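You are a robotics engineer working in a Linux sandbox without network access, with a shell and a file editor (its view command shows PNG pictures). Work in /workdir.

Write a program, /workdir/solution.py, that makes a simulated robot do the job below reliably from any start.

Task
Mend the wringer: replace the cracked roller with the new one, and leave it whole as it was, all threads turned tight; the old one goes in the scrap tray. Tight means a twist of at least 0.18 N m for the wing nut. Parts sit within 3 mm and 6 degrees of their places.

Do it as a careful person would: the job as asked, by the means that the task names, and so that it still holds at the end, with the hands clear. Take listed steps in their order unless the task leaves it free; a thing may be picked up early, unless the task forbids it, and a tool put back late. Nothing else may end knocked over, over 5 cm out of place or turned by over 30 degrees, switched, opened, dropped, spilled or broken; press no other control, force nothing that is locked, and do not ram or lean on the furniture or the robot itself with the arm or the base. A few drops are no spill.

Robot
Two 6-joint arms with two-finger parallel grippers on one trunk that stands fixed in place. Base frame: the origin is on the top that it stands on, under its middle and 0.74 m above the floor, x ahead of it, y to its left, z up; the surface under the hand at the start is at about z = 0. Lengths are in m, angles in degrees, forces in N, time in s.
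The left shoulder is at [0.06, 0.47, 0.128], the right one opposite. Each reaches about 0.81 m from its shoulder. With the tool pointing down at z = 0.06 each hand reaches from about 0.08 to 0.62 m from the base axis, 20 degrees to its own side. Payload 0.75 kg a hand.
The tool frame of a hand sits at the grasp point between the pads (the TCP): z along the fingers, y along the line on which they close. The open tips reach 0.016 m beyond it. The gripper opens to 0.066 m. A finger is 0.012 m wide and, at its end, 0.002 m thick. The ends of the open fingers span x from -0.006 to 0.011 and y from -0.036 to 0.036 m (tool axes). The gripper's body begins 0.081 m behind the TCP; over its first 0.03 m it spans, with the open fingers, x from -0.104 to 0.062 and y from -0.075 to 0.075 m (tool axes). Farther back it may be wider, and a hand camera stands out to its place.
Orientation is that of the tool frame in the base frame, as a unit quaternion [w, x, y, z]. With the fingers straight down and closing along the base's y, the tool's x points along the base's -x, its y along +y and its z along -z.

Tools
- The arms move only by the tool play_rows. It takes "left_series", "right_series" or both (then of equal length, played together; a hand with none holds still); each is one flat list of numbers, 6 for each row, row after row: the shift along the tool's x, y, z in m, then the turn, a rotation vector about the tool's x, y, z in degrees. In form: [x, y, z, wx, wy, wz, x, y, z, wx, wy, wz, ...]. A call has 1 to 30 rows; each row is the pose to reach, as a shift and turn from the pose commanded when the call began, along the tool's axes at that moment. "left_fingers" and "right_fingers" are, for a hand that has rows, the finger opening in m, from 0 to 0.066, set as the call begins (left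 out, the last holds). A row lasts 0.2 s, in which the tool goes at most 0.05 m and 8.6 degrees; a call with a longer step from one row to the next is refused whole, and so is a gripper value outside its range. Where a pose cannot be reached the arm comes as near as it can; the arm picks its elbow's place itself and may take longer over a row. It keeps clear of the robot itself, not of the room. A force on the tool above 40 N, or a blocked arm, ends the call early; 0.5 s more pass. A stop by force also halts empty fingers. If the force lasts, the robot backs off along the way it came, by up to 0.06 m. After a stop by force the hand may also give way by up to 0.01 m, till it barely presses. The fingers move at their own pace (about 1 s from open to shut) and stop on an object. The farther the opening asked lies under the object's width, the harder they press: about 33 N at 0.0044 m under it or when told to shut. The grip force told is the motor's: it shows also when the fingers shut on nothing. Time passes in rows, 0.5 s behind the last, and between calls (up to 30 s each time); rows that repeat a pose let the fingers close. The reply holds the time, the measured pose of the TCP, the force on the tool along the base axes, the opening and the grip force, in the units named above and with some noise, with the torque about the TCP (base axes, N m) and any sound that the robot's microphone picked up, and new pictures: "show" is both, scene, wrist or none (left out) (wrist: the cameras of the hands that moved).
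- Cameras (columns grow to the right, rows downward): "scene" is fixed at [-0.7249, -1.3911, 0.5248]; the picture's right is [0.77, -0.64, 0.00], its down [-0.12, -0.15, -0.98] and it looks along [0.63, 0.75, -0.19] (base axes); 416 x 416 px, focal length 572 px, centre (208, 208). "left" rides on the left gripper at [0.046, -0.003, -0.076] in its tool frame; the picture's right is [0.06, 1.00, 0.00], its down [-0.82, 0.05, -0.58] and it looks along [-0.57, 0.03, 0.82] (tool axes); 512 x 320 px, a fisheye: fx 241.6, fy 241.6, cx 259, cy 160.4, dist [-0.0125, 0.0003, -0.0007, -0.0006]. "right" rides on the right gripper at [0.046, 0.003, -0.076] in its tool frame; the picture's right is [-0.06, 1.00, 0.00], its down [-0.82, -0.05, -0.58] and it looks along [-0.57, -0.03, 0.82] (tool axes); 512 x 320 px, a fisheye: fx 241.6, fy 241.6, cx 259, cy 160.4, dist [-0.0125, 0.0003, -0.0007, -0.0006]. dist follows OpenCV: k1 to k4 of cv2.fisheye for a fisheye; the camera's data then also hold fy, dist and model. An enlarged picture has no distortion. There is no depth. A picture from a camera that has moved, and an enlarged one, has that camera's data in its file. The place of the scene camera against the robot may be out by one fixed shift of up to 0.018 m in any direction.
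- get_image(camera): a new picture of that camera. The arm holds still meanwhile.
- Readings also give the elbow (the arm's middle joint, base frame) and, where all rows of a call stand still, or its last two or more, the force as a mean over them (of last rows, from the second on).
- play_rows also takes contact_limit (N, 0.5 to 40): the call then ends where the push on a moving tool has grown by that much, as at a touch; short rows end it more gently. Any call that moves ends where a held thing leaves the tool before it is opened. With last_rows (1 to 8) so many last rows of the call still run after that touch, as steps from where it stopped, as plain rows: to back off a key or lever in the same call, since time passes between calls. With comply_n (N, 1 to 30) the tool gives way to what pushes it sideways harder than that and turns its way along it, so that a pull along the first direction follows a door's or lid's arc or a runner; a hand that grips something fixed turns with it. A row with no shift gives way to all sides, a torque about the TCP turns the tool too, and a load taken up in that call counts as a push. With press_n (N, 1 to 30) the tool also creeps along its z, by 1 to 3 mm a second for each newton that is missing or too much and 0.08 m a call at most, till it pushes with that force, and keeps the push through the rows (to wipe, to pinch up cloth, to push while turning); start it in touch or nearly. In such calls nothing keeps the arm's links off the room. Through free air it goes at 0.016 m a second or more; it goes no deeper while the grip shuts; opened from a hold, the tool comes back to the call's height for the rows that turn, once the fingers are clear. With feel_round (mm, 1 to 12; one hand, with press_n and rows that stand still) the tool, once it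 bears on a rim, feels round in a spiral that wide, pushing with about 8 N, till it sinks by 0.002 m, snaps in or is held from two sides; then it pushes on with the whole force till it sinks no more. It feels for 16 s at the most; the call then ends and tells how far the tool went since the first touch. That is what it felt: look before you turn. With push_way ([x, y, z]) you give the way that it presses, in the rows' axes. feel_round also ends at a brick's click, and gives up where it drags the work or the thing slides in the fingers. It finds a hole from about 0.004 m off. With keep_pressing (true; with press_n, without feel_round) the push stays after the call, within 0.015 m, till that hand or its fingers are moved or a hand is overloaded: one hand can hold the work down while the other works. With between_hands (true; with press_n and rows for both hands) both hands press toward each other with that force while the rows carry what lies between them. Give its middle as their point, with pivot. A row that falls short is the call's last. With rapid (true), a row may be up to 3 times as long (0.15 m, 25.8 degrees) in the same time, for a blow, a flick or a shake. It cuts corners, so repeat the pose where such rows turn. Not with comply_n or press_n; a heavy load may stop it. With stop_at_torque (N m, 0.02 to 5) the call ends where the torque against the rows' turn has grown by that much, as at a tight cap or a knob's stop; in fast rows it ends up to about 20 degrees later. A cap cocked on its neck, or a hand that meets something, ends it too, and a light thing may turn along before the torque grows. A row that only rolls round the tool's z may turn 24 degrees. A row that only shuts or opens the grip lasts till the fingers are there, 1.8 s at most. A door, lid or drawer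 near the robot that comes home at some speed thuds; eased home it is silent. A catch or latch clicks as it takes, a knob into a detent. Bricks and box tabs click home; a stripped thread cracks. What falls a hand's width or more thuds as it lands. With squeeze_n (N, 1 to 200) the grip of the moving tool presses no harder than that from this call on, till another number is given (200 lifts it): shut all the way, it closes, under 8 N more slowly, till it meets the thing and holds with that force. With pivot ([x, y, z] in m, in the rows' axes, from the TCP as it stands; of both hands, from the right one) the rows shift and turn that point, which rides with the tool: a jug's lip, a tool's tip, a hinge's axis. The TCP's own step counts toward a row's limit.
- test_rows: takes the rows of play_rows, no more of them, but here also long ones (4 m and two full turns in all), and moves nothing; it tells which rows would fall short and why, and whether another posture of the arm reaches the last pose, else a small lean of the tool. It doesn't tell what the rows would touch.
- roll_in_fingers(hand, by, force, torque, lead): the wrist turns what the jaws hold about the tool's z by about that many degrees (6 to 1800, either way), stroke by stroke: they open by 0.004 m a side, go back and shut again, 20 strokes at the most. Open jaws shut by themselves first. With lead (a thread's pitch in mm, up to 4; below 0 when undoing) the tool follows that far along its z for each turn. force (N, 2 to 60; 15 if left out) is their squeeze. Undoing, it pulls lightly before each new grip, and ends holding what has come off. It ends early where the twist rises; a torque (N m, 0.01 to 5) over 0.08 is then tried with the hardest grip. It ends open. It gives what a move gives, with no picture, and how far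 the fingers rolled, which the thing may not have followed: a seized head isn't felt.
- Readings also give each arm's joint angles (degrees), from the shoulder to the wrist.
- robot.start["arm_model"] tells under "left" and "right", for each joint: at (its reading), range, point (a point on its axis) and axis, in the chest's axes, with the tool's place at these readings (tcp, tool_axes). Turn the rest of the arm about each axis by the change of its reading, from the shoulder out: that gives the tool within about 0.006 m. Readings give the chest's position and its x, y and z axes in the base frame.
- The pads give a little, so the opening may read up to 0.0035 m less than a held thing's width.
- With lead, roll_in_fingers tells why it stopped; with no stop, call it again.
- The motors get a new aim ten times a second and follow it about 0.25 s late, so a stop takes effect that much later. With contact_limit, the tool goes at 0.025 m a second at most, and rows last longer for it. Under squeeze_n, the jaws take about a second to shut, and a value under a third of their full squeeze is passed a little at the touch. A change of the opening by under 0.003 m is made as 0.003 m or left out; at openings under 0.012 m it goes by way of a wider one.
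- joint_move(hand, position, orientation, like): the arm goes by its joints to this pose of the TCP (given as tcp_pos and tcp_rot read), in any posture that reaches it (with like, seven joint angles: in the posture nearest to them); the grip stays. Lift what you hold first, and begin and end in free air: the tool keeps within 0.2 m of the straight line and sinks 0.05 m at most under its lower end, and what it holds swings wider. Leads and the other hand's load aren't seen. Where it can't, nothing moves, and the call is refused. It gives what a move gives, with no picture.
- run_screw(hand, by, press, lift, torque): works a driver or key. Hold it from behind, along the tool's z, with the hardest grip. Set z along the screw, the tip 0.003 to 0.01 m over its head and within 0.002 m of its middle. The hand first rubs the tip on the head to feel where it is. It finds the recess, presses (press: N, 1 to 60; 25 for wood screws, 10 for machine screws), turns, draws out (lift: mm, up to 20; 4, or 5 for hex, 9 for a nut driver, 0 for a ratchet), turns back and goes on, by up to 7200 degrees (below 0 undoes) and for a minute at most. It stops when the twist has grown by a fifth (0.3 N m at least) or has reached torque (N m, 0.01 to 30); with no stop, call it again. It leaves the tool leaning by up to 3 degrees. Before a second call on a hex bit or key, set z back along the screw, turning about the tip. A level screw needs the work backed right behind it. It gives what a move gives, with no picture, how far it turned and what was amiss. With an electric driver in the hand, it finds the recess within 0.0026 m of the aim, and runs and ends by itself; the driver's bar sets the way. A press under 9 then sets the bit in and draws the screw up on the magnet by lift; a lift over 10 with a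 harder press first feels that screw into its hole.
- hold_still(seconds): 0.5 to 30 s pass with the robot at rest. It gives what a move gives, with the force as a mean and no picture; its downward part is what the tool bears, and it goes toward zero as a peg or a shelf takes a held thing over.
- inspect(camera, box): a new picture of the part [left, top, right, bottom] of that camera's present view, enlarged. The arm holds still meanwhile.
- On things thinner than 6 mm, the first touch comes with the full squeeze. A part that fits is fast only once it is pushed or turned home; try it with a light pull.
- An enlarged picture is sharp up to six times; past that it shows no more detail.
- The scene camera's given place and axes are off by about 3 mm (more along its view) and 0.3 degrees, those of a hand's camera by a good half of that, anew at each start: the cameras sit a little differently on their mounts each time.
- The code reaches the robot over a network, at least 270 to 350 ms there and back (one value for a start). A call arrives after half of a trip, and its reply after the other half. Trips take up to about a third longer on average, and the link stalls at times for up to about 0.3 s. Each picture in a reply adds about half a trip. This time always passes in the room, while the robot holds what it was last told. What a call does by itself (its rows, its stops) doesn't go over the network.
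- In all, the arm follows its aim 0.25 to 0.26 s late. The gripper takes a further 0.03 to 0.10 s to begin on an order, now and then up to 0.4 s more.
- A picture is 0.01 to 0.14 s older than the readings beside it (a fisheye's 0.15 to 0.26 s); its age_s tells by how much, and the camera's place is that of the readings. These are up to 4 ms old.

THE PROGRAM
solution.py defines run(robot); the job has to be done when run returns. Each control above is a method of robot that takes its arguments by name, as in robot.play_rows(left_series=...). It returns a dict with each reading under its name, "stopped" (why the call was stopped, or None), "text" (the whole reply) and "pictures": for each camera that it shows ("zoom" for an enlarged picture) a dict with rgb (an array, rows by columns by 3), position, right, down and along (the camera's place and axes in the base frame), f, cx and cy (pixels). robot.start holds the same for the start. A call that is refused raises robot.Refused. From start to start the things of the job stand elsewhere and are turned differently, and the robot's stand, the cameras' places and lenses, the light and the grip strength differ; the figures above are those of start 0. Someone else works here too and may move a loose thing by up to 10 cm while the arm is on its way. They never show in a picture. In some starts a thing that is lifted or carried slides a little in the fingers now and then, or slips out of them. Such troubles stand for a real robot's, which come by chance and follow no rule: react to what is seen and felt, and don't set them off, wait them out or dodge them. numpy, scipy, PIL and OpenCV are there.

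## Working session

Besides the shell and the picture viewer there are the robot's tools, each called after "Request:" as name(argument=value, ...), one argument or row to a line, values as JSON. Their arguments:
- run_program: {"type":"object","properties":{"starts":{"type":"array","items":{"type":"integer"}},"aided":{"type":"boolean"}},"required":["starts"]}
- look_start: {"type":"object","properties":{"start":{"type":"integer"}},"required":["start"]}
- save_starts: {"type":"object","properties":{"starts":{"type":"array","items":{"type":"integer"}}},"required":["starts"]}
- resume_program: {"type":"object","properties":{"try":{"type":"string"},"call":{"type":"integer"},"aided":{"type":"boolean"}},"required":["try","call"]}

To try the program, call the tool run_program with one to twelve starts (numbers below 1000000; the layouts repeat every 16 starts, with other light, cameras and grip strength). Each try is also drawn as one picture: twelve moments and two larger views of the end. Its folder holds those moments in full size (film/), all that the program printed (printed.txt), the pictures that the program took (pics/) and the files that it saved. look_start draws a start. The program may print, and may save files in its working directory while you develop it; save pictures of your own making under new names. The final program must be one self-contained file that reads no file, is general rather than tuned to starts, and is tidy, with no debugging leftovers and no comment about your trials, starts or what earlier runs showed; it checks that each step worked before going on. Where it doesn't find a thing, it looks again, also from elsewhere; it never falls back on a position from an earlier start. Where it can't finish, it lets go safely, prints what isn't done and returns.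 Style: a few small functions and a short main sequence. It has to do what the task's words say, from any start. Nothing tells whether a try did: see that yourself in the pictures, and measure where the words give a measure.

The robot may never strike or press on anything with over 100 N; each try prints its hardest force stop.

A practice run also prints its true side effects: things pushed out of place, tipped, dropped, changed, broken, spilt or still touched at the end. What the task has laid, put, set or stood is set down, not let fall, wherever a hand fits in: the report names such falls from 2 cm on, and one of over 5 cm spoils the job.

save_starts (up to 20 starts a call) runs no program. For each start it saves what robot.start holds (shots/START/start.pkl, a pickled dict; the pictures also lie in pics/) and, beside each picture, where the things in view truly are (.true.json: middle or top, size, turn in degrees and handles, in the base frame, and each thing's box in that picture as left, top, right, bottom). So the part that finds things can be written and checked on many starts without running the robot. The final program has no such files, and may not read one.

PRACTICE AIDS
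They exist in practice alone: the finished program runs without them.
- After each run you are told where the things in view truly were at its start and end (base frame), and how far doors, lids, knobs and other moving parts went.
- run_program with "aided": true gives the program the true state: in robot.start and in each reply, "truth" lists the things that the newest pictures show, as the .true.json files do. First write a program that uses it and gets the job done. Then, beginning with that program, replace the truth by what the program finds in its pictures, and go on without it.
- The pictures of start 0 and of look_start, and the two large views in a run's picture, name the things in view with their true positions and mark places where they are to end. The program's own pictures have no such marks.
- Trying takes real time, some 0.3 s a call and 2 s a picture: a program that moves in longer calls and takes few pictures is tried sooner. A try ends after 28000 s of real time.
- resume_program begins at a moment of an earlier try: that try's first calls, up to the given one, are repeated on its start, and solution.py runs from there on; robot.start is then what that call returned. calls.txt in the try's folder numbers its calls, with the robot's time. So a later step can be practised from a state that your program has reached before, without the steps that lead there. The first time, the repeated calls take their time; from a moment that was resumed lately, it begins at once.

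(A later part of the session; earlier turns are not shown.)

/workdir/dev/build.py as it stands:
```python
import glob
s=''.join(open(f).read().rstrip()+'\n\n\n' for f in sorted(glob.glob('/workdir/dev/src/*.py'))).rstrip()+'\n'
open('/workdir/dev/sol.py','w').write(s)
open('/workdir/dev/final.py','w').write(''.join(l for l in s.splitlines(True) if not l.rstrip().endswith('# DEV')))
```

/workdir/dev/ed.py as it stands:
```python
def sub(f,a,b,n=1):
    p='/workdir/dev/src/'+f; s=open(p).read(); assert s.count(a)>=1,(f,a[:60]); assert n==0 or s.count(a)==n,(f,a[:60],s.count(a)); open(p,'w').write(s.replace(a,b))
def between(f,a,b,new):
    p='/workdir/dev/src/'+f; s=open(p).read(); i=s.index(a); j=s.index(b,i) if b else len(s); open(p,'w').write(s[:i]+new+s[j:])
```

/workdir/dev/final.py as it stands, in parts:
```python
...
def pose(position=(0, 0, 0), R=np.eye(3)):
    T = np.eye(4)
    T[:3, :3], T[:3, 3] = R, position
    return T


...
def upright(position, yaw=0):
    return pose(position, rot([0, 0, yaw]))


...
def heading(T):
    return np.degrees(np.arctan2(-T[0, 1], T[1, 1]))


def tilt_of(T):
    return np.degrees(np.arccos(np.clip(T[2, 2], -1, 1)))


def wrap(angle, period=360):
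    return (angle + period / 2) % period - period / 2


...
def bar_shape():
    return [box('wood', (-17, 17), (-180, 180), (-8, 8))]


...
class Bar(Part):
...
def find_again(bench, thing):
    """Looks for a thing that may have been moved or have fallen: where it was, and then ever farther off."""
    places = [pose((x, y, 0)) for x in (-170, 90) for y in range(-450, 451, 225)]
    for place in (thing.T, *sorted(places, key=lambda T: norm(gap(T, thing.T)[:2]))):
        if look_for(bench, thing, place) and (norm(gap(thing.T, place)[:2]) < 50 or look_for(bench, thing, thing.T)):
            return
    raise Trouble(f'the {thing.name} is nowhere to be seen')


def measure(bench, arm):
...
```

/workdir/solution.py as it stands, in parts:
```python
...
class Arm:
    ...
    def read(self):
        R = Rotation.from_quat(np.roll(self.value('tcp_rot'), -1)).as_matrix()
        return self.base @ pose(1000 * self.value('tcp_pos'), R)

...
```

Request:
run_program(
  starts=[4000,4001,4002,4003,4004,4005,4006,4007,4008,4009,4010,4011],
)

```text
start 4000: the program ran to its end; ended at 1706 s after 844 calls; force stops 0; side effects: none; picture: runs/045_start4000/film.png
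truly, at the start (base frame, m): new roller middle [0.311, 0.174, 0.028], turned 35.0 degrees; pressure bar middle [0.31, -0.06, 0.165], turned -90.0 degrees; sprung bearing middle [0.31, 0.071, 0.13], turned -90.0 degrees; sprung bearing middle [0.31, -0.192, 0.13], turned -90.0 degrees; wing nut middle [0.31, 0.1, 0.184], turned -90.0 degrees; wing nut middle [0.31, -0.22, 0.184], turned -90.0 degrees; cracked roller middle [0.31, -0.06, 0.102], turned -90.0 degrees; scrap top [0.36, -0.39, 0.004], turned -90.0 degrees; wringer handwheel middle [0.31, -0.09, 0.057], turned to 0.0 degrees (shut 0.0, open 360.0); roller cradle middle [0.379, 0.241, 0.021], turned 1.0 degrees; wringer leaflet middle [0.587, -0.032, 0.133], turned -95.0 degrees; scrap tray middle [0.36, -0.39, 0.015], turned -90.0 degrees
truly, at the end (base frame, m): new roller middle [0.31, -0.059, 0.102], turned 90.0 degrees; pressure bar middle [0.309, -0.06, 0.165], turned -90.0 degrees; sprung bearing middle [0.31, 0.072, 0.13], turned -90.0 degrees; sprung bearing middle [0.31, -0.192, 0.13], turned -91.0 degrees; wing nut middle [0.31, 0.1, 0.184], turned -151.0 degrees; wing nut middle [0.31, -0.22, 0.184], turned -51.0 degrees; cracked roller middle [0.361, -0.388, 0.027], turned -180.0 degrees; scrap top [0.361, -0.39, 0.004], turned -90.0 degrees; scrap tray middle [0.361, -0.39, 0.015], turned -90.0 degrees; roller cradle middle [0.378, 0.241, 0.021], turned 1.0 degrees; wringer handwheel middle [0.31, -0.09, 0.057], turned to 0.0 degrees (shut 0.0, open 360.0)
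truly, parts that move: wringer handwheel turns from 0 (shut) to 360 (open) degrees: 0 at the start, 0 to 0 on the way, 0 at the end
done: finding the things
done: taking off the left wing nut
done: taking off the right wing nut
done: taking out the pressure bar
done: taking out the left bearing
done: taking out the right bearing
done: scrapping the cracked roller
done: putting in the new roller
done: putting in the left bearing
done: putting in the right bearing
done: putting in the pressure bar
done: screwing on the left wing nut
done: screwing on the right wing nut
done: tightening the left wing nut
done: tightening the right wing nut
done: checking the work

start 4001: the program ran to its end; ended at 1706 s after 861 calls; force stops 0; side effects: none; picture: runs/045_start4001/film.png
truly, at the start (base frame, m): new roller middle [0.244, 0.158, 0.023], turned -180.0 degrees; pressure bar middle [0.31, -0.06, 0.165], turned -90.0 degrees; sprung bearing middle [0.31, 0.071, 0.13], turned -90.0 degrees; sprung bearing middle [0.31, -0.192, 0.13], turned -90.0 degrees; wing nut middle [0.31, 0.1, 0.184], turned -90.0 degrees; wing nut middle [0.31, -0.22, 0.184], turned -90.0 degrees; cracked roller middle [0.31, -0.06, 0.102], turned -90.0 degrees; scrap top [0.36, -0.39, 0.004], turned -90.0 degrees; wringer handwheel middle [0.31, -0.09, 0.057], turned to 0.0 degrees (shut 0.0, open 360.0); roller cradle middle [0.35, 0.24, 0.021], turned 0.0 degrees; scrap tray middle [0.36, -0.39, 0.015], turned -90.0 degrees; wringer leaflet middle [0.573, -0.055, 0.133], turned -93.0 degrees
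truly, at the end (base frame, m): new roller middle [0.31, -0.06, 0.102], turned 90.0 degrees; pressure bar middle [0.309, -0.06, 0.165], turned -90.0 degrees; sprung bearing middle [0.31, 0.071, 0.13], turned -90.0 degrees; sprung bearing middle [0.31, -0.191, 0.13], turned -90.0 degrees; wing nut middle [0.31, 0.1, 0.184], turned -145.0 degrees; wing nut middle [0.31, -0.22, 0.184], turned 125.0 degrees; cracked roller middle [0.361, -0.389, 0.027], turned -180.0 degrees; scrap top [0.361, -0.39, 0.004], turned -90.0 degrees; scrap tray middle [0.361, -0.39, 0.015], turned -90.0 degrees; roller cradle middle [0.35, 0.24, 0.021], turned 0.0 degrees; wringer handwheel middle [0.31, -0.09, 0.057], turned to 0.0 degrees (shut 0.0, open 360.0)
truly, parts that move: wringer handwheel turns from 0 (shut) to 360 (open) degrees: 0 at the start, 0 to 0 on the way, 0 at the end
done: finding the things
done: taking off the left wing nut
done: taking off the right wing nut
done: taking out the pressure bar
done: taking out the left bearing
done: taking out the right bearing
done: scrapping the cracked roller
done: putting in the new roller
done: putting in the left bearing
done: putting in the right bearing
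done: putting in the pressure bar
done: screwing on the left wing nut
done: screwing on the right wing nut
done: tightening the left wing nut
done: tightening the right wing nut
done: checking the work

start 4002: the program ran to its end; ended at 1862 s after 908 calls; force stops 0; side effects: none; picture: runs/045_start4002/film.png
truly, at the start (base frame, m): new roller middle [0.285, 0.117, 0.028], turned -135.0 degrees; pressure bar middle [0.31, -0.11, 0.165], turned -90.0 degrees; sprung bearing middle [0.31, 0.021, 0.13], turned -90.0 degrees; wing nut middle [0.31, 0.05, 0.184], turned -90.0 degrees; wing nut middle [0.31, -0.27, 0.184], turned -90.0 degrees; cracked roller middle [0.31, -0.11, 0.102], turned -90.0 degrees; scrap top [0.36, -0.44, 0.004], turned -90.0 degrees; wringer handwheel middle [0.31, -0.14, 0.057], turned to 0.0 degrees (shut 0.0, open 360.0); wringer leaflet middle [0.535, -0.097, 0.133], turned -84.0 degrees; roller cradle middle [0.317, 0.201, 0.021], turned 6.0 degrees; scrap tray middle [0.36, -0.44, 0.015], turned -90.0 degrees
truly, at the end (base frame, m): new roller middle [0.309, -0.108, 0.102], turned -90.0 degrees; pressure bar middle [0.311, -0.111, 0.165], turned 90.0 degrees; sprung bearing middle [0.31, 0.022, 0.13], turned -90.0 degrees; wing nut middle [0.31, 0.05, 0.184], turned 24.0 degrees; wing nut middle [0.31, -0.27, 0.184], turned -60.0 degrees; cracked roller middle [0.367, -0.438, 0.027], turned -180.0 degrees; scrap top [0.361, -0.44, 0.004], turned -90.0 degrees; scrap tray middle [0.361, -0.44, 0.015], turned -90.0 degrees; roller cradle middle [0.317, 0.201, 0.021], turned 6.0 degrees; wringer handwheel middle [0.31, -0.14, 0.057], turned to 0.0 degrees (shut 0.0, open 360.0); wringer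 leaflet middle [0.535, -0.097, 0.133], turned -84.0 degrees
truly, parts that move: wringer handwheel turns from 0 (shut) to 360 (open) degrees: 0 at the start, 0 to 0 on the way, 0 at the end
done: finding the things
done: taking off the left wing nut
done: taking off the right wing nut
done: taking out the pressure bar
done: taking out the left bearing
done: taking out the right bearing
done: scrapping the cracked roller
done: putting in the new roller
done: putting in the left bearing
done: putting in the right bearing
the pressure bar has slipped out of the fingers
done: putting in the pressure bar
the thread did not take the left wing nut
the thread did not take the left wing nut
done: screwing on the left wing nut
done: screwing on the right wing nut
done: tightening the left wing nut
done: tightening the right wing nut
done: checking the work

start 4003: the program ran to its end; ended at 1654 s after 827 calls; force stops 0; side effects: none; picture: runs/045_start4003/film.png
truly, at the start (base frame, m): new roller middle [0.259, 0.102, 0.023], turned -157.0 degrees; pressure bar middle [0.31, -0.11, 0.165], turned -90.0 degrees; sprung bearing middle [0.31, 0.022, 0.13], turned -90.0 degrees; wing nut middle [0.31, 0.05, 0.184], turned -90.0 degrees; wing nut middle [0.31, -0.27, 0.184], turned -90.0 degrees; cracked roller middle [0.31, -0.11, 0.102], turned -90.0 degrees; scrap top [0.36, -0.44, 0.004], turned -90.0 degrees; wringer handwheel middle [0.31, -0.14, 0.057], turned to 0.0 degrees (shut 0.0, open 360.0); scrap tray middle [0.36, -0.44, 0.015], turned -90.0 degrees; wringer leaflet middle [0.583, -0.108, 0.133], turned -88.0 degrees; roller cradle middle [0.291, 0.218, 0.021], turned 21.0 degrees
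truly, at the end (base frame, m): new roller middle [0.309, -0.11, 0.102], turned -90.0 degrees; pressure bar middle [0.311, -0.111, 0.165], turned -90.0 degrees; sprung bearing middle [0.31, 0.022, 0.13], turned -90.0 degrees; wing nut middle [0.31, 0.05, 0.184], turned 25.0 degrees; wing nut middle [0.31, -0.27, 0.184], turned -60.0 degrees; cracked roller middle [0.363, -0.439, 0.027], turned -180.0 degrees; scrap top [0.361, -0.44, 0.004], turned -90.0 degrees; scrap tray middle [0.361, -0.44, 0.015], turned -90.0 degrees; roller cradle middle [0.291, 0.218, 0.021], turned 21.0 degrees; wringer handwheel middle [0.31, -0.14, 0.057], turned to 0.0 degrees (shut 0.0, open 360.0)
truly, parts that move: wringer handwheel turns from 0 (shut) to 360 (open) degrees: 0 at the start, 0 to 0 on the way, 0 at the end
done: finding the things
done: taking off the left wing nut
done: taking off the right wing nut
done: taking out the pressure bar
done: taking out the left bearing
done: taking out the right bearing
done: scrapping the cracked roller
done: putting in the new roller
done: putting in the left bearing
done: putting in the right bearing
done: putting in the pressure bar
done: screwing on the left wing nut
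done: screwing on the right wing nut
done: tightening the left wing nut
done: tightening the right wing nut
done: checking the work

start 4004: the program ran to its end; ended at 1687 s after 848 calls; force stops 0; side effects: none; picture: runs/045_start4004/film.png
truly, at the start (base frame, m): new roller middle [0.14, 0.133, 0.023], turned 45.0 degrees; pressure bar middle [0.26, -0.01, 0.165], turned -90.0 degrees; sprung bearing middle [0.26, 0.122, 0.13], turned -90.0 degrees; wing nut middle [0.26, 0.15, 0.184], turned -90.0 degrees; wing nut middle [0.26, -0.17, 0.184], turned -90.0 degrees; cracked roller middle [0.26, -0.01, 0.102], turned -90.0 degrees; scrap top [0.31, -0.34, 0.004], turned -90.0 degrees; wringer handwheel middle [0.26, -0.04, 0.057], turned to 0.0 degrees (shut 0.0, open 360.0); scrap tray middle [0.31, -0.34, 0.015], turned -90.0 degrees; roller cradle middle [0.195, 0.255, 0.021], turned 15.0 degrees; wringer leaflet middle [0.508, 0.092, 0.133], turned -79.0 degrees
truly, at the end (base frame, m): new roller middle [0.26, -0.01, 0.102], turned -90.0 degrees; pressure bar middle [0.26, -0.009, 0.165], turned -90.0 degrees; sprung bearing middle [0.26, 0.122, 0.13], turned -90.0 degrees; sprung bearing middle [0.26, -0.142, 0.13], turned -91.0 degrees; wing nut middle [0.26, 0.15, 0.184], turned -164.0 degrees; wing nut middle [0.26, -0.17, 0.184], turned 140.0 degrees; cracked roller middle [0.312, -0.34, 0.027], turned 0.0 degrees; scrap top [0.31, -0.34, 0.004], turned -90.0 degrees; scrap tray middle [0.31, -0.34, 0.015], turned -90.0 degrees; roller cradle middle [0.195, 0.255, 0.021], turned 15.0 degrees; wringer handwheel middle [0.26, -0.04, 0.057], turned to 0.0 degrees (shut 0.0, open 360.0); wringer leaflet middle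 [0.508, 0.092, 0.133], turned -79.0 degrees
truly, parts that move: wringer handwheel turns from 0 (shut) to 360 (open) degrees: 0 at the start, 0 to 0 on the way, 0 at the end
done: finding the things
done: taking off the left wing nut
done: taking off the right wing nut
done: taking out the pressure bar
done: taking out the left bearing
done: taking out the right bearing
done: scrapping the cracked roller
done: putting in the new roller
done: putting in the left bearing
done: putting in the right bearing
done: putting in the pressure bar
the left wing nut did not go home
done: screwing on the left wing nut
done: screwing on the right wing nut
done: tightening the left wing nut
done: tightening the right wing nut
done: checking the work

start 4005: the program ran to its end; ended at 1824 s after 904 calls; force stops 0; side effects: none; picture: runs/045_start4005/film.png
truly, at the start (base frame, m): new roller middle [0.396, 0.15, 0.028], turned -86.0 degrees; pressure bar middle [0.31, -0.06, 0.165], turned -90.0 degrees; wing nut middle [0.31, 0.1, 0.184], turned -90.0 degrees; wing nut middle [0.31, -0.22, 0.184], turned -90.0 degrees; cracked roller middle [0.31, -0.06, 0.102], turned -90.0 degrees; scrap top [0.36, -0.39, 0.004], turned -90.0 degrees; wringer handwheel middle [0.31, -0.09, 0.057], turned to 0.0 degrees (shut 0.0, open 360.0); wringer leaflet middle [0.53, -0.088, 0.133], turned -85.0 degrees; scrap tray middle [0.36, -0.39, 0.015], turned -90.0 degrees; roller cradle middle [0.35, 0.24, 0.021], turned 0.0 degrees
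truly, at the end (base frame, m): new roller middle [0.309, -0.062, 0.102], turned -90.0 degrees; pressure bar middle [0.31, -0.059, 0.165], turned -90.0 degrees; sprung bearing middle [0.31, 0.071, 0.13], turned -90.0 degrees; sprung bearing middle [0.31, -0.192, 0.13], turned -91.0 degrees; wing nut middle [0.31, 0.1, 0.184], turned -152.0 degrees; wing nut middle [0.31, -0.22, 0.184], turned 128.0 degrees; cracked roller middle [0.361, -0.389, 0.027], turned -180.0 degrees; scrap top [0.36, -0.39, 0.004], turned -90.0 degrees; scrap tray middle [0.36, -0.39, 0.015], turned -90.0 degrees; roller cradle middle [0.35, 0.24, 0.021], turned 0.0 degrees; wringer handwheel middle [0.31, -0.09, 0.057], turned to 0.0 degrees (shut 0.0, open 360.0); wringer leaflet middle [0.53, -0.088, 0.133], turned -85.0 degrees
truly, parts that move: wringer handwheel turns from 0 (shut) to 360 (open) degrees: 0 at the start, 0 to 0 on the way, 0 at the end
done: finding the things
done: taking off the left wing nut
done: taking off the right wing nut
done: taking out the pressure bar
done: taking out the left bearing
done: taking out the right bearing
done: scrapping the cracked roller
done: putting in the new roller
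the left bearing did not go home
the left bearing did not go home
done: putting in the left bearing
the right bearing did not go home
done: putting in the right bearing
done: putting in the pressure bar
done: screwing on the left wing nut
done: screwing on the right wing nut
done: tightening the left wing nut
done: tightening the right wing nut
done: checking the work

start 4006: the program ran to its end; ended at 2154 s after 1038 calls; force stops 0; side effects: none; picture: runs/045_start4006/film.png
truly, at the start (base frame, m): new roller middle [0.228, 0.06, 0.023], turned 83.0 degrees; pressure bar middle [0.31, -0.06, 0.165], turned -90.0 degrees; sprung bearing middle [0.31, 0.071, 0.13], turned -90.0 degrees; wing nut middle [0.31, 0.1, 0.184], turned -90.0 degrees; wing nut middle [0.31, -0.22, 0.184], turned -90.0 degrees; cracked roller middle [0.31, -0.06, 0.102], turned -90.0 degrees; scrap top [0.36, -0.39, 0.004], turned -90.0 degrees; wringer handwheel middle [0.31, -0.09, 0.057], turned to 0.0 degrees (shut 0.0, open 360.0); scrap tray middle [0.36, -0.39, 0.015], turned -90.0 degrees; roller cradle middle [0.35, 0.24, 0.021], turned 0.0 degrees; wringer leaflet middle [0.586, -0.103, 0.133], turned -95.0 degrees
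truly, at the end (base frame, m): new roller middle [0.31, -0.063, 0.102], turned 90.0 degrees; pressure bar middle [0.31, -0.06, 0.165], turned -90.0 degrees; sprung bearing middle [0.31, 0.071, 0.13], turned -90.0 degrees; sprung bearing middle [0.31, -0.191, 0.13], turned -91.0 degrees; wing nut middle [0.31, 0.1, 0.184], turned 27.0 degrees; wing nut middle [0.31, -0.22, 0.184], turned -63.0 degrees; cracked roller middle [0.362, -0.388, 0.027], turned -180.0 degrees; scrap top [0.36, -0.39, 0.004], turned -90.0 degrees; scrap tray middle [0.36, -0.39, 0.015], turned -90.0 degrees; roller cradle middle [0.35, 0.24, 0.021], turned 0.0 degrees; wringer handwheel middle [0.31, -0.09, 0.057], turned to 0.0 degrees (shut 0.0, open 360.0)
truly, parts that move: wringer handwheel turns from 0 (shut) to 360 (open) degrees: 0 at the start, 0 to 0 on the way, 0 at the end
done: finding the things
done: taking off the left wing nut
done: taking off the right wing nut
done: taking out the pressure bar
done: taking out the left bearing
done: taking out the right bearing
done: scrapping the cracked roller
done: putting in the new roller
done: putting in the left bearing
the right bearing did not go home
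the right bearing did not go home
the right bearing did not go home
the right bearing did not go home
the right bearing did not go home
the right bearing did not go home
done: putting in the right bearing
done: putting in the pressure bar
the thread did not take the left wing nut
the left wing nut did not go home
done: screwing on the left wing nut
done: screwing on the right wing nut
done: tightening the left wing nut
done: tightening the right wing nut
done: checking the work

start 4007: the program ran to its end; ended at 1696 s after 839 calls; force stops 0; side effects: none; picture: runs/045_start4007/film.png
truly, at the start (base frame, m): new roller middle [0.154, 0.143, 0.023], turned 25.0 degrees; pressure bar middle [0.31, -0.06, 0.165], turned -90.0 degrees; sprung bearing middle [0.31, 0.071, 0.13], turned -90.0 degrees; sprung bearing middle [0.31, -0.192, 0.13], turned -90.0 degrees; wing nut middle [0.31, 0.1, 0.184], turned -90.0 degrees; wing nut middle [0.31, -0.22, 0.184], turned -90.0 degrees; cracked roller middle [0.31, -0.06, 0.102], turned -90.0 degrees; scrap top [0.36, -0.39, 0.004], turned -90.0 degrees; wringer handwheel middle [0.31, -0.09, 0.057], turned to 0.0 degrees (shut 0.0, open 360.0); scrap tray middle [0.36, -0.39, 0.015], turned -90.0 degrees; roller cradle middle [0.295, 0.236, 0.021], turned -14.0 degrees; wringer leaflet middle [0.59, -0.028, 0.133], turned -95.0 degrees
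truly, at the end (base frame, m): new roller middle [0.311, -0.059, 0.102], turned -90.0 degrees; pressure bar middle [0.31, -0.06, 0.165], turned -90.0 degrees; sprung bearing middle [0.31, 0.072, 0.13], turned -91.0 degrees; sprung bearing middle [0.31, -0.192, 0.13], turned -89.0 degrees; wing nut middle [0.31, 0.1, 0.184], turned 27.0 degrees; wing nut middle [0.31, -0.22, 0.184], turned -65.0 degrees; cracked roller middle [0.36, -0.389, 0.027], turned 180.0 degrees; scrap top [0.361, -0.39, 0.004], turned -90.0 degrees; scrap tray middle [0.361, -0.39, 0.015], turned -90.0 degrees; roller cradle middle [0.295, 0.236, 0.021], turned -14.0 degrees; wringer handwheel middle [0.31, -0.09, 0.057], turned to 0.0 degrees (shut 0.0, open 360.0)
truly, parts that move: wringer handwheel turns from 0 (shut) to 360 (open) degrees: 0 at the start, 0 to 0 on the way, 0 at the end
done: finding the things
done: taking off the left wing nut
done: taking off the right wing nut
done: taking out the pressure bar
done: taking out the left bearing
done: taking out the right bearing
done: scrapping the cracked roller
done: putting in the new roller
done: putting in the left bearing
done: putting in the right bearing
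done: putting in the pressure bar
done: screwing on the left wing nut
the right wing nut did not go home
done: screwing on the right wing nut
done: tightening the left wing nut
done: tightening the right wing nut
done: checking the work

start 4008: the program ran to its end; ended at 1663 s after 839 calls; force stops 0; side effects: none; picture: runs/045_start4008/film.png
truly, at the start (base frame, m): new roller middle [0.224, 0.183, 0.031], turned -129.0 degrees; pressure bar middle [0.31, -0.06, 0.165], turned -90.0 degrees; sprung bearing middle [0.31, 0.071, 0.13], turned -90.0 degrees; sprung bearing middle [0.31, -0.192, 0.13], turned -90.0 degrees; wing nut middle [0.31, 0.1, 0.184], turned -90.0 degrees; wing nut middle [0.31, -0.22, 0.184], turned -90.0 degrees; cracked roller middle [0.31, -0.06, 0.102], turned -90.0 degrees; scrap top [0.36, -0.39, 0.004], turned -90.0 degrees; wringer handwheel middle [0.31, -0.09, 0.057], turned to 0.0 degrees (shut 0.0, open 360.0); wringer leaflet middle [0.576, -0.046, 0.133], turned -96.0 degrees; roller cradle middle [0.263, 0.212, 0.021], turned -5.0 degrees; scrap tray middle [0.36, -0.39, 0.015], turned -90.0 degrees
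truly, at the end (base frame, m): new roller middle [0.311, -0.061, 0.102], turned -90.0 degrees; pressure bar middle [0.311, -0.061, 0.165], turned -90.0 degrees; sprung bearing middle [0.31, 0.071, 0.13], turned -90.0 degrees; sprung bearing middle [0.31, -0.192, 0.13], turned -90.0 degrees; wing nut middle [0.31, 0.1, 0.184], turned -163.0 degrees; wing nut middle [0.31, -0.22, 0.184], turned -53.0 degrees; cracked roller middle [0.364, -0.388, 0.027], turned -180.0 degrees; scrap top [0.361, -0.389, 0.004], turned -90.0 degrees; scrap tray middle [0.361, -0.389, 0.015], turned -90.0 degrees; roller cradle middle [0.263, 0.213, 0.021], turned -5.0 degrees; wringer handwheel middle [0.31, -0.09, 0.057], turned to 0.0 degrees (shut 0.0, open 360.0)
truly, parts that move: wringer handwheel turns from 0 (shut) to 360 (open) degrees: 0 at the start, 0 to 0 on the way, 0 at the end
done: finding the things
done: taking off the left wing nut
done: taking off the right wing nut
done: taking out the pressure bar
done: taking out the left bearing
done: taking out the right bearing
done: scrapping the cracked roller
done: putting in the new roller
done: putting in the left bearing
done: putting in the right bearing
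done: putting in the pressure bar
done: screwing on the left wing nut
done: screwing on the right wing nut
done: tightening the left wing nut
done: tightening the right wing nut
done: checking the work

start 4009: the program ran to its end; ended at 1678 s after 849 calls; force stops 0; side effects: none; picture: runs/045_start4009/film.png
truly, at the start (base frame, m): new roller middle [0.232, 0.054, 0.023], turned 86.0 degrees; pressure bar middle [0.31, -0.06, 0.165], turned -90.0 degrees; wing nut middle [0.31, 0.1, 0.184], turned -90.0 degrees; wing nut middle [0.31, -0.22, 0.184], turned -90.0 degrees; cracked roller middle [0.31, -0.06, 0.102], turned -90.0 degrees; scrap top [0.36, -0.39, 0.004], turned -90.0 degrees; wringer handwheel middle [0.31, -0.09, 0.057], turned to 0.0 degrees (shut 0.0, open 360.0); wringer leaflet middle [0.509, -0.089, 0.133], turned -92.0 degrees; scrap tray middle [0.36, -0.39, 0.015], turned -90.0 degrees; roller cradle middle [0.35, 0.24, 0.021], turned 0.0 degrees
truly, at the end (base frame, m): new roller middle [0.309, -0.061, 0.102], turned 90.0 degrees; pressure bar middle [0.31, -0.061, 0.165], turned -90.0 degrees; sprung bearing middle [0.31, 0.072, 0.13], turned -90.0 degrees; wing nut middle [0.31, 0.1, 0.184], turned -155.0 degrees; wing nut middle [0.31, -0.22, 0.184], turned -54.0 degrees; cracked roller middle [0.36, -0.387, 0.027], turned -180.0 degrees; scrap top [0.361, -0.389, 0.004], turned -90.0 degrees; scrap tray middle [0.361, -0.389, 0.015], turned -90.0 degrees; roller cradle middle [0.35, 0.24, 0.021], turned 0.0 degrees; wringer handwheel middle [0.31, -0.09, 0.057], turned to 0.0 degrees (shut 0.0, open 360.0); wringer leaflet middle [0.509, -0.089, 0.133], turned -92.0 degrees
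truly, parts that move: wringer handwheel turns from 0 (shut) to 360 (open) degrees: 0 at the start, 0 to 0 on the way, 0 at the end
done: finding the things
done: taking off the left wing nut
done: taking off the right wing nut
done: taking out the pressure bar
done: taking out the left bearing
done: taking out the right bearing
done: scrapping the cracked roller
done: putting in the new roller
done: putting in the left bearing
done: putting in the right bearing
done: putting in the pressure bar
done: screwing on the left wing nut
done: screwing on the right wing nut
done: tightening the left wing nut
done: tightening the right wing nut
done: checking the work

start 4010: the program ran to its end; ended at 1902 s after 916 calls; force stops 0; side effects: none; picture: runs/045_start4010/film.png
truly, at the start (base frame, m): new roller middle [0.289, 0.228, 0.029], turned 122.0 degrees; pressure bar middle [0.31, -0.06, 0.165], turned -90.0 degrees; sprung bearing middle [0.31, 0.071, 0.13], turned -90.0 degrees; sprung bearing middle [0.31, -0.192, 0.13], turned -90.0 degrees; wing nut middle [0.31, 0.1, 0.184], turned -90.0 degrees; wing nut middle [0.31, -0.22, 0.184], turned -90.0 degrees; cracked roller middle [0.31, -0.06, 0.102], turned -90.0 degrees; scrap top [0.36, -0.39, 0.004], turned -90.0 degrees; wringer handwheel middle [0.31, -0.09, 0.057], turned to 0.0 degrees (shut 0.0, open 360.0); roller cradle middle [0.321, 0.277, 0.021], turned -2.0 degrees; wringer leaflet middle [0.565, -0.039, 0.133], turned -98.0 degrees; scrap tray middle [0.36, -0.39, 0.015], turned -90.0 degrees
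truly, at the end (base frame, m): new roller middle [0.311, -0.058, 0.102], turned 90.0 degrees; pressure bar middle [0.31, -0.059, 0.165], turned -90.0 degrees; sprung bearing middle [0.31, 0.071, 0.13], turned -90.0 degrees; sprung bearing middle [0.309, -0.191, 0.13], turned -90.0 degrees; wing nut middle [0.31, 0.1, 0.184], turned -152.0 degrees; wing nut middle [0.31, -0.22, 0.184], turned 123.0 degrees; cracked roller middle [0.361, -0.389, 0.027], turned -180.0 degrees; scrap top [0.361, -0.39, 0.004], turned -90.0 degrees; scrap tray middle [0.361, -0.39, 0.015], turned -90.0 degrees; roller cradle middle [0.32, 0.277, 0.021], turned -2.0 degrees; wringer handwheel middle [0.31, -0.09, 0.057], turned to 0.0 degrees (shut 0.0, open 360.0)
truly, parts that move: wringer handwheel turns from 0 (shut) to 360 (open) degrees: 0 at the start, 0 to 0 on the way, 0 at the end
done: finding the things
done: taking off the left wing nut
done: taking off the right wing nut
done: taking out the pressure bar
done: taking out the left bearing
done: taking out the right bearing
done: scrapping the cracked roller
done: putting in the new roller
done: putting in the left bearing
the right bearing did not go home
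the right bearing did not go home
the right bearing did not go home
done: putting in the right bearing
done: putting in the pressure bar
done: screwing on the left wing nut
the right wing nut did not go home
done: screwing on the right wing nut
done: tightening the left wing nut
done: tightening the right wing nut
done: checking the work

start 4011: the program ran to its end; ended at 1727 s after 852 calls; force stops 0; side effects: none; picture: runs/045_start4011/film.png
truly, at the start (base frame, m): new roller middle [0.226, 0.201, 0.031], turned -33.0 degrees; pressure bar middle [0.31, -0.11, 0.165], turned -90.0 degrees; sprung bearing middle [0.31, 0.021, 0.13], turned -90.0 degrees; sprung bearing middle [0.31, -0.242, 0.13], turned -90.0 degrees; wing nut middle [0.31, 0.05, 0.184], turned -90.0 degrees; wing nut middle [0.31, -0.27, 0.184], turned -90.0 degrees; cracked roller middle [0.31, -0.11, 0.102], turned -90.0 degrees; scrap top [0.36, -0.44, 0.004], turned -90.0 degrees; wringer handwheel middle [0.31, -0.14, 0.057], turned to 0.0 degrees (shut 0.0, open 360.0); wringer leaflet middle [0.492, -0.12, 0.133], turned -91.0 degrees; roller cradle middle [0.28, 0.219, 0.021], turned 11.0 degrees; scrap tray middle [0.36, -0.44, 0.015], turned -90.0 degrees
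truly, at the end (base frame, m): new roller middle [0.31, -0.111, 0.102], turned -90.0 degrees; pressure bar middle [0.31, -0.11, 0.165], turned -90.0 degrees; sprung bearing middle [0.31, 0.022, 0.13], turned -90.0 degrees; sprung bearing middle [0.31, -0.241, 0.13], turned -90.0 degrees; wing nut middle [0.31, 0.05, 0.184], turned 7.0 degrees; wing nut middle [0.31, -0.27, 0.184], turned 122.0 degrees; cracked roller middle [0.363, -0.439, 0.027], turned -179.0 degrees; scrap top [0.36, -0.44, 0.004], turned -90.0 degrees; scrap tray middle [0.36, -0.44, 0.015], turned -90.0 degrees; roller cradle middle [0.28, 0.22, 0.021], turned 11.0 degrees; wringer handwheel middle [0.31, -0.14, 0.057], turned to 0.0 degrees (shut 0.0, open 360.0); wringer leaflet middle [0.492, -0.12, 0.133], turned -91.0 degrees
truly, parts that move: wringer handwheel turns from 0 (shut) to 360 (open) degrees: 0 at the start, 0 to 0 on the way, 0 at the end
done: finding the things
done: taking off the left wing nut
done: taking off the right wing nut
done: taking out the pressure bar
done: taking out the left bearing
done: taking out the right bearing
done: scrapping the cracked roller
done: putting in the new roller
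the left bearing did not go home
done: putting in the left bearing
done: putting in the right bearing
done: putting in the pressure bar
done: screwing on the left wing nut
done: screwing on the right wing nut
done: tightening the left wing nut
done: tightening the right wing nut
done: checking the work
```

```bash
cd /workdir; cmp solution.py dev/old/final45.py && echo "solution.py is the version just run"; ls runs/045_start4002/pics | grep png | tail -8; ls runs/045_start4006/pics | grep png | tail -8
```

```text
solution.py is the version just run
908_right.png
914_right.png
922_left.png
946_right.png
966_left.png
968_left.png
971_right.png
973_right.png
939_zoom.png
951_right.png
960_right.png
966_right.png
974_right.png
981_right.png
989_right.png
997_right.png
```

View /workdir/runs/045_start4002/film.png

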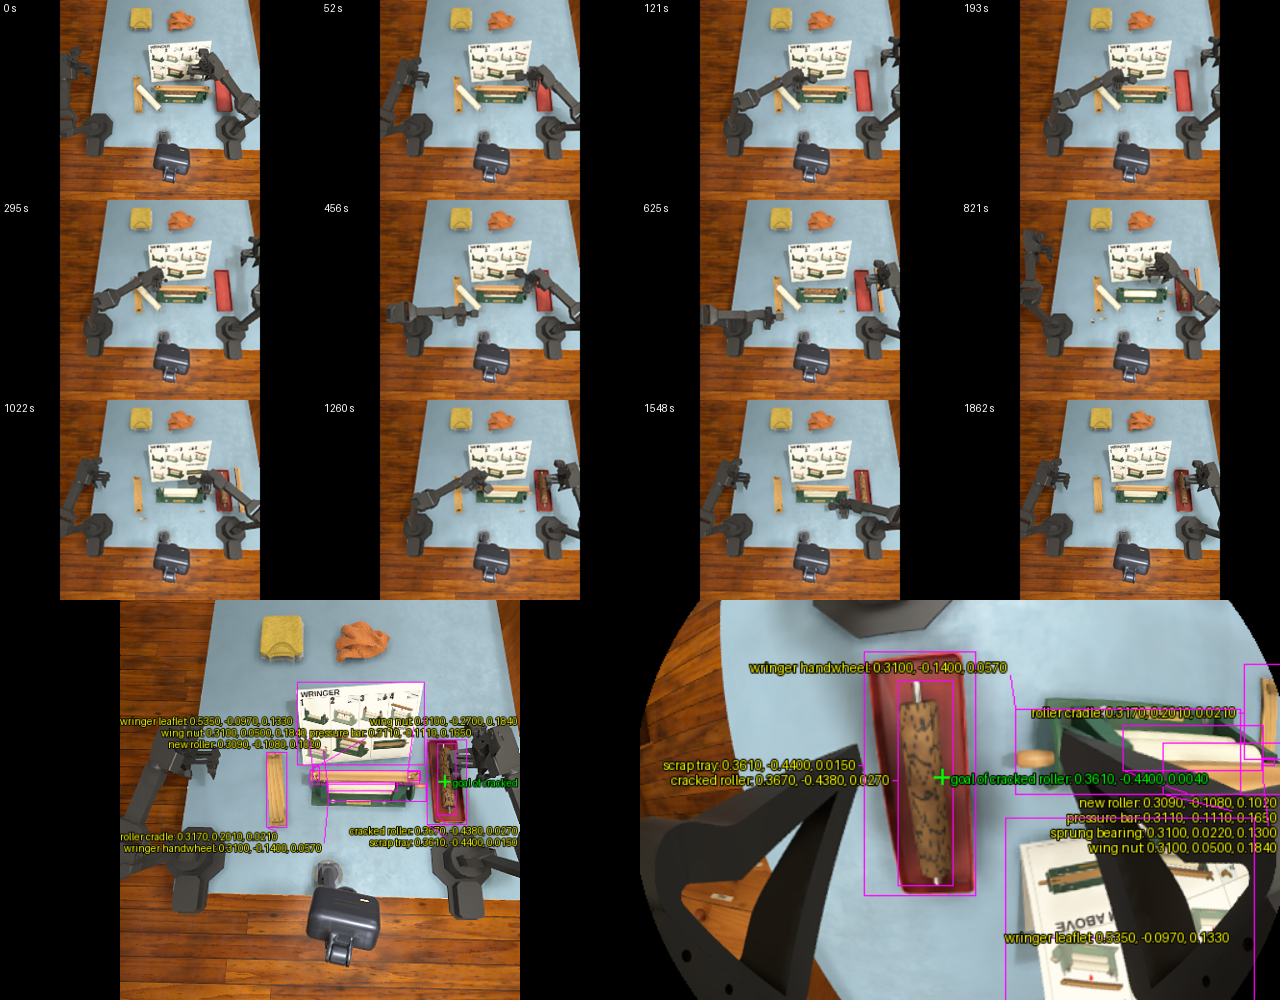

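View /workdir/runs/045_start4006/film.png

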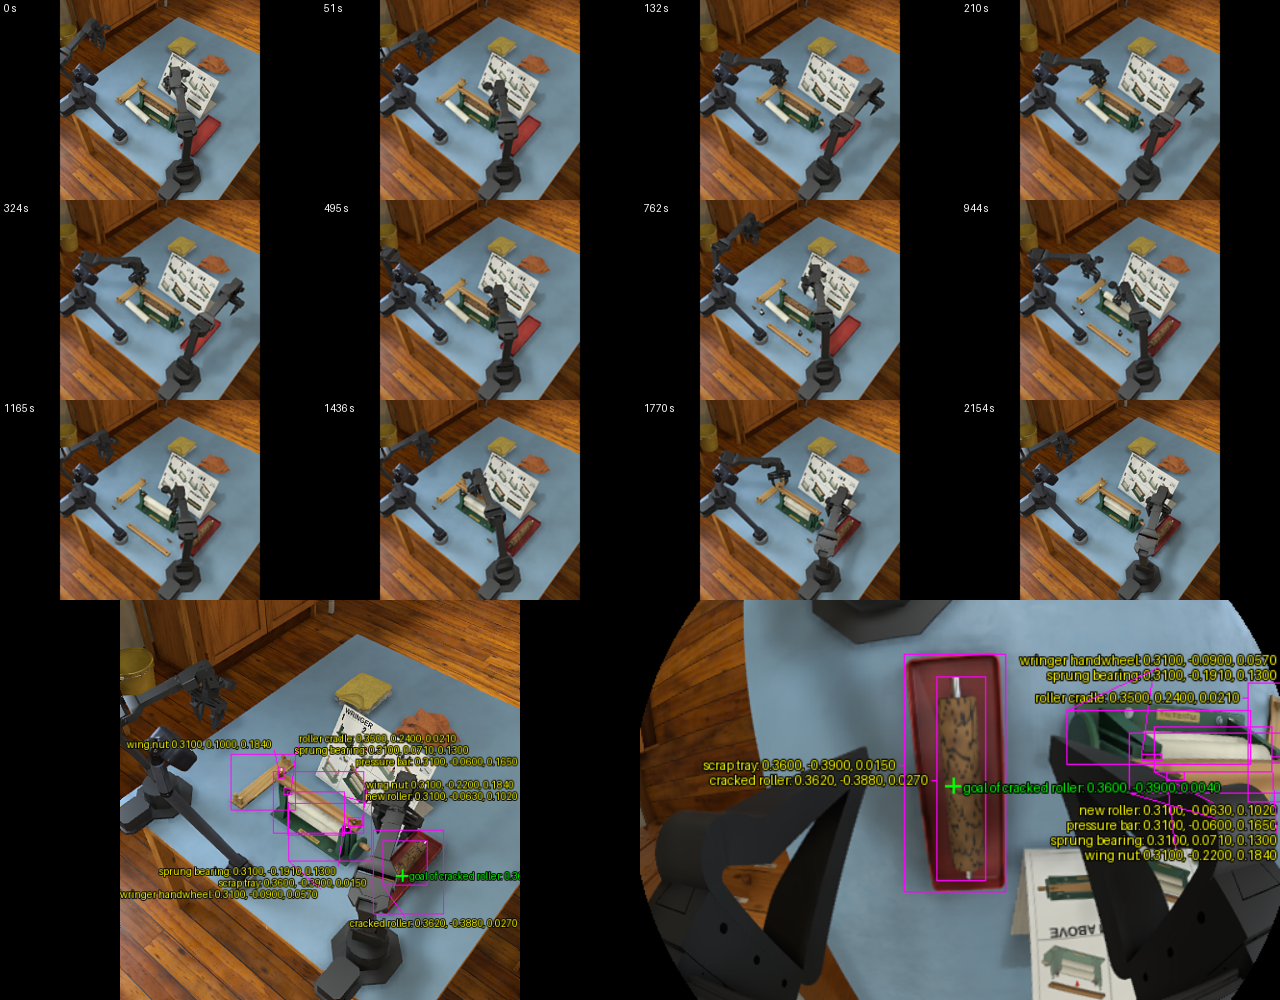

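```bash
cd /workdir/dev; cat > e27.py <<'EOF'
from ed import *
sub('f_moves.py','''    places = [pose((x, y, 0)) for x in (-170, 90) for y in range(-450, 451, 225)]
''','''    places, before = [pose((x, y, 0)) for x in (-170, 90) for y in range(-450, 451, 225)], heading(thing.T)
''')
sub('f_moves.py','''or look_for(bench, thing, thing.T)):
            return
''','''or look_for(bench, thing, thing.T)):
            if thing is bench.bar and abs(wrap(heading(thing.T) - before)) > 90:
                thing.T = thing.T @ upright((0, 0, 0), 180)  # its ends look alike, but it is to go back as it was
            return
''')
EOF
python3 e27.py; python3 build.py; awk 'length>120' final.py; grep -n "DEV" final.py; diff old/final45.py final.py
python3 - <<'EOF'
import final as F, types
def trial(before,found):
    bar=F.Bar('pressure bar',F.bar_shape(),(0,0,165)); bar.T=F.upright((60,-460,8),before); b=types.SimpleNamespace(bar=bar)
    def look_for(bench,thing,place): thing.T=F.upright((62,-455,8),found); return True
    F.look_for=look_for; F.find_again(b,bar); return round(F.heading(bar.T)), bar.T[:3,3].round().tolist(), round(F.tilt_of(bar.T))
for a in ((90,-88),(-90,87),(90,80),(0,-10),(30,-50)): print(a,trial(*a))
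EOF
cp final.py ../solution.py; cp final.py old/final46.py; rm -rf old/src46; cp -r src old/src46
```

```text
1205c1205
<     places = [pose((x, y, 0)) for x in (-170, 90) for y in range(-450, 451, 225)]
---
>     places, before = [pose((x, y, 0)) for x in (-170, 90) for y in range(-450, 451, 225)], heading(thing.T)
1207a1208,1209
>             if thing is bench.bar and abs(wrap(heading(thing.T) - before)) > 90:
>                 thing.T = thing.T @ upright((0, 0, 0), 180)  # its ends look alike, but it is to go back as it was
(90, -88) (92, [62.0, -455.0, 8.0], 0)
(-90, 87) (-93, [62.0, -455.0, 8.0], 0)
(90, 80) (80, [62.0, -455.0, 8.0], 0)
(0, -10) (-10, [62.0, -455.0, 8.0], 0)
(30, -50) (-50, [62.0, -455.0, 8.0], 0)
```

```bash
cd /workdir && cmp solution.py dev/old/final46.py && echo same && python3 -c "import ast;ast.parse(open('solution.py').read());print('ok')" && wc -l solution.py && diff dev/old/final45.py solution.py
```

```text
same
ok
1670 solution.py
1205c1205
<     places = [pose((x, y, 0)) for x in (-170, 90) for y in range(-450, 451, 225)]
---
>     places, before = [pose((x, y, 0)) for x in (-170, 90) for y in range(-450, 451, 225)], heading(thing.T)
1207a1208,1209
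>             if thing is bench.bar and abs(wrap(heading(thing.T) - before)) > 90:
>                 thing.T = thing.T @ upright((0, 0, 0), 180)  # its ends look alike, but it is to go back as it was
```

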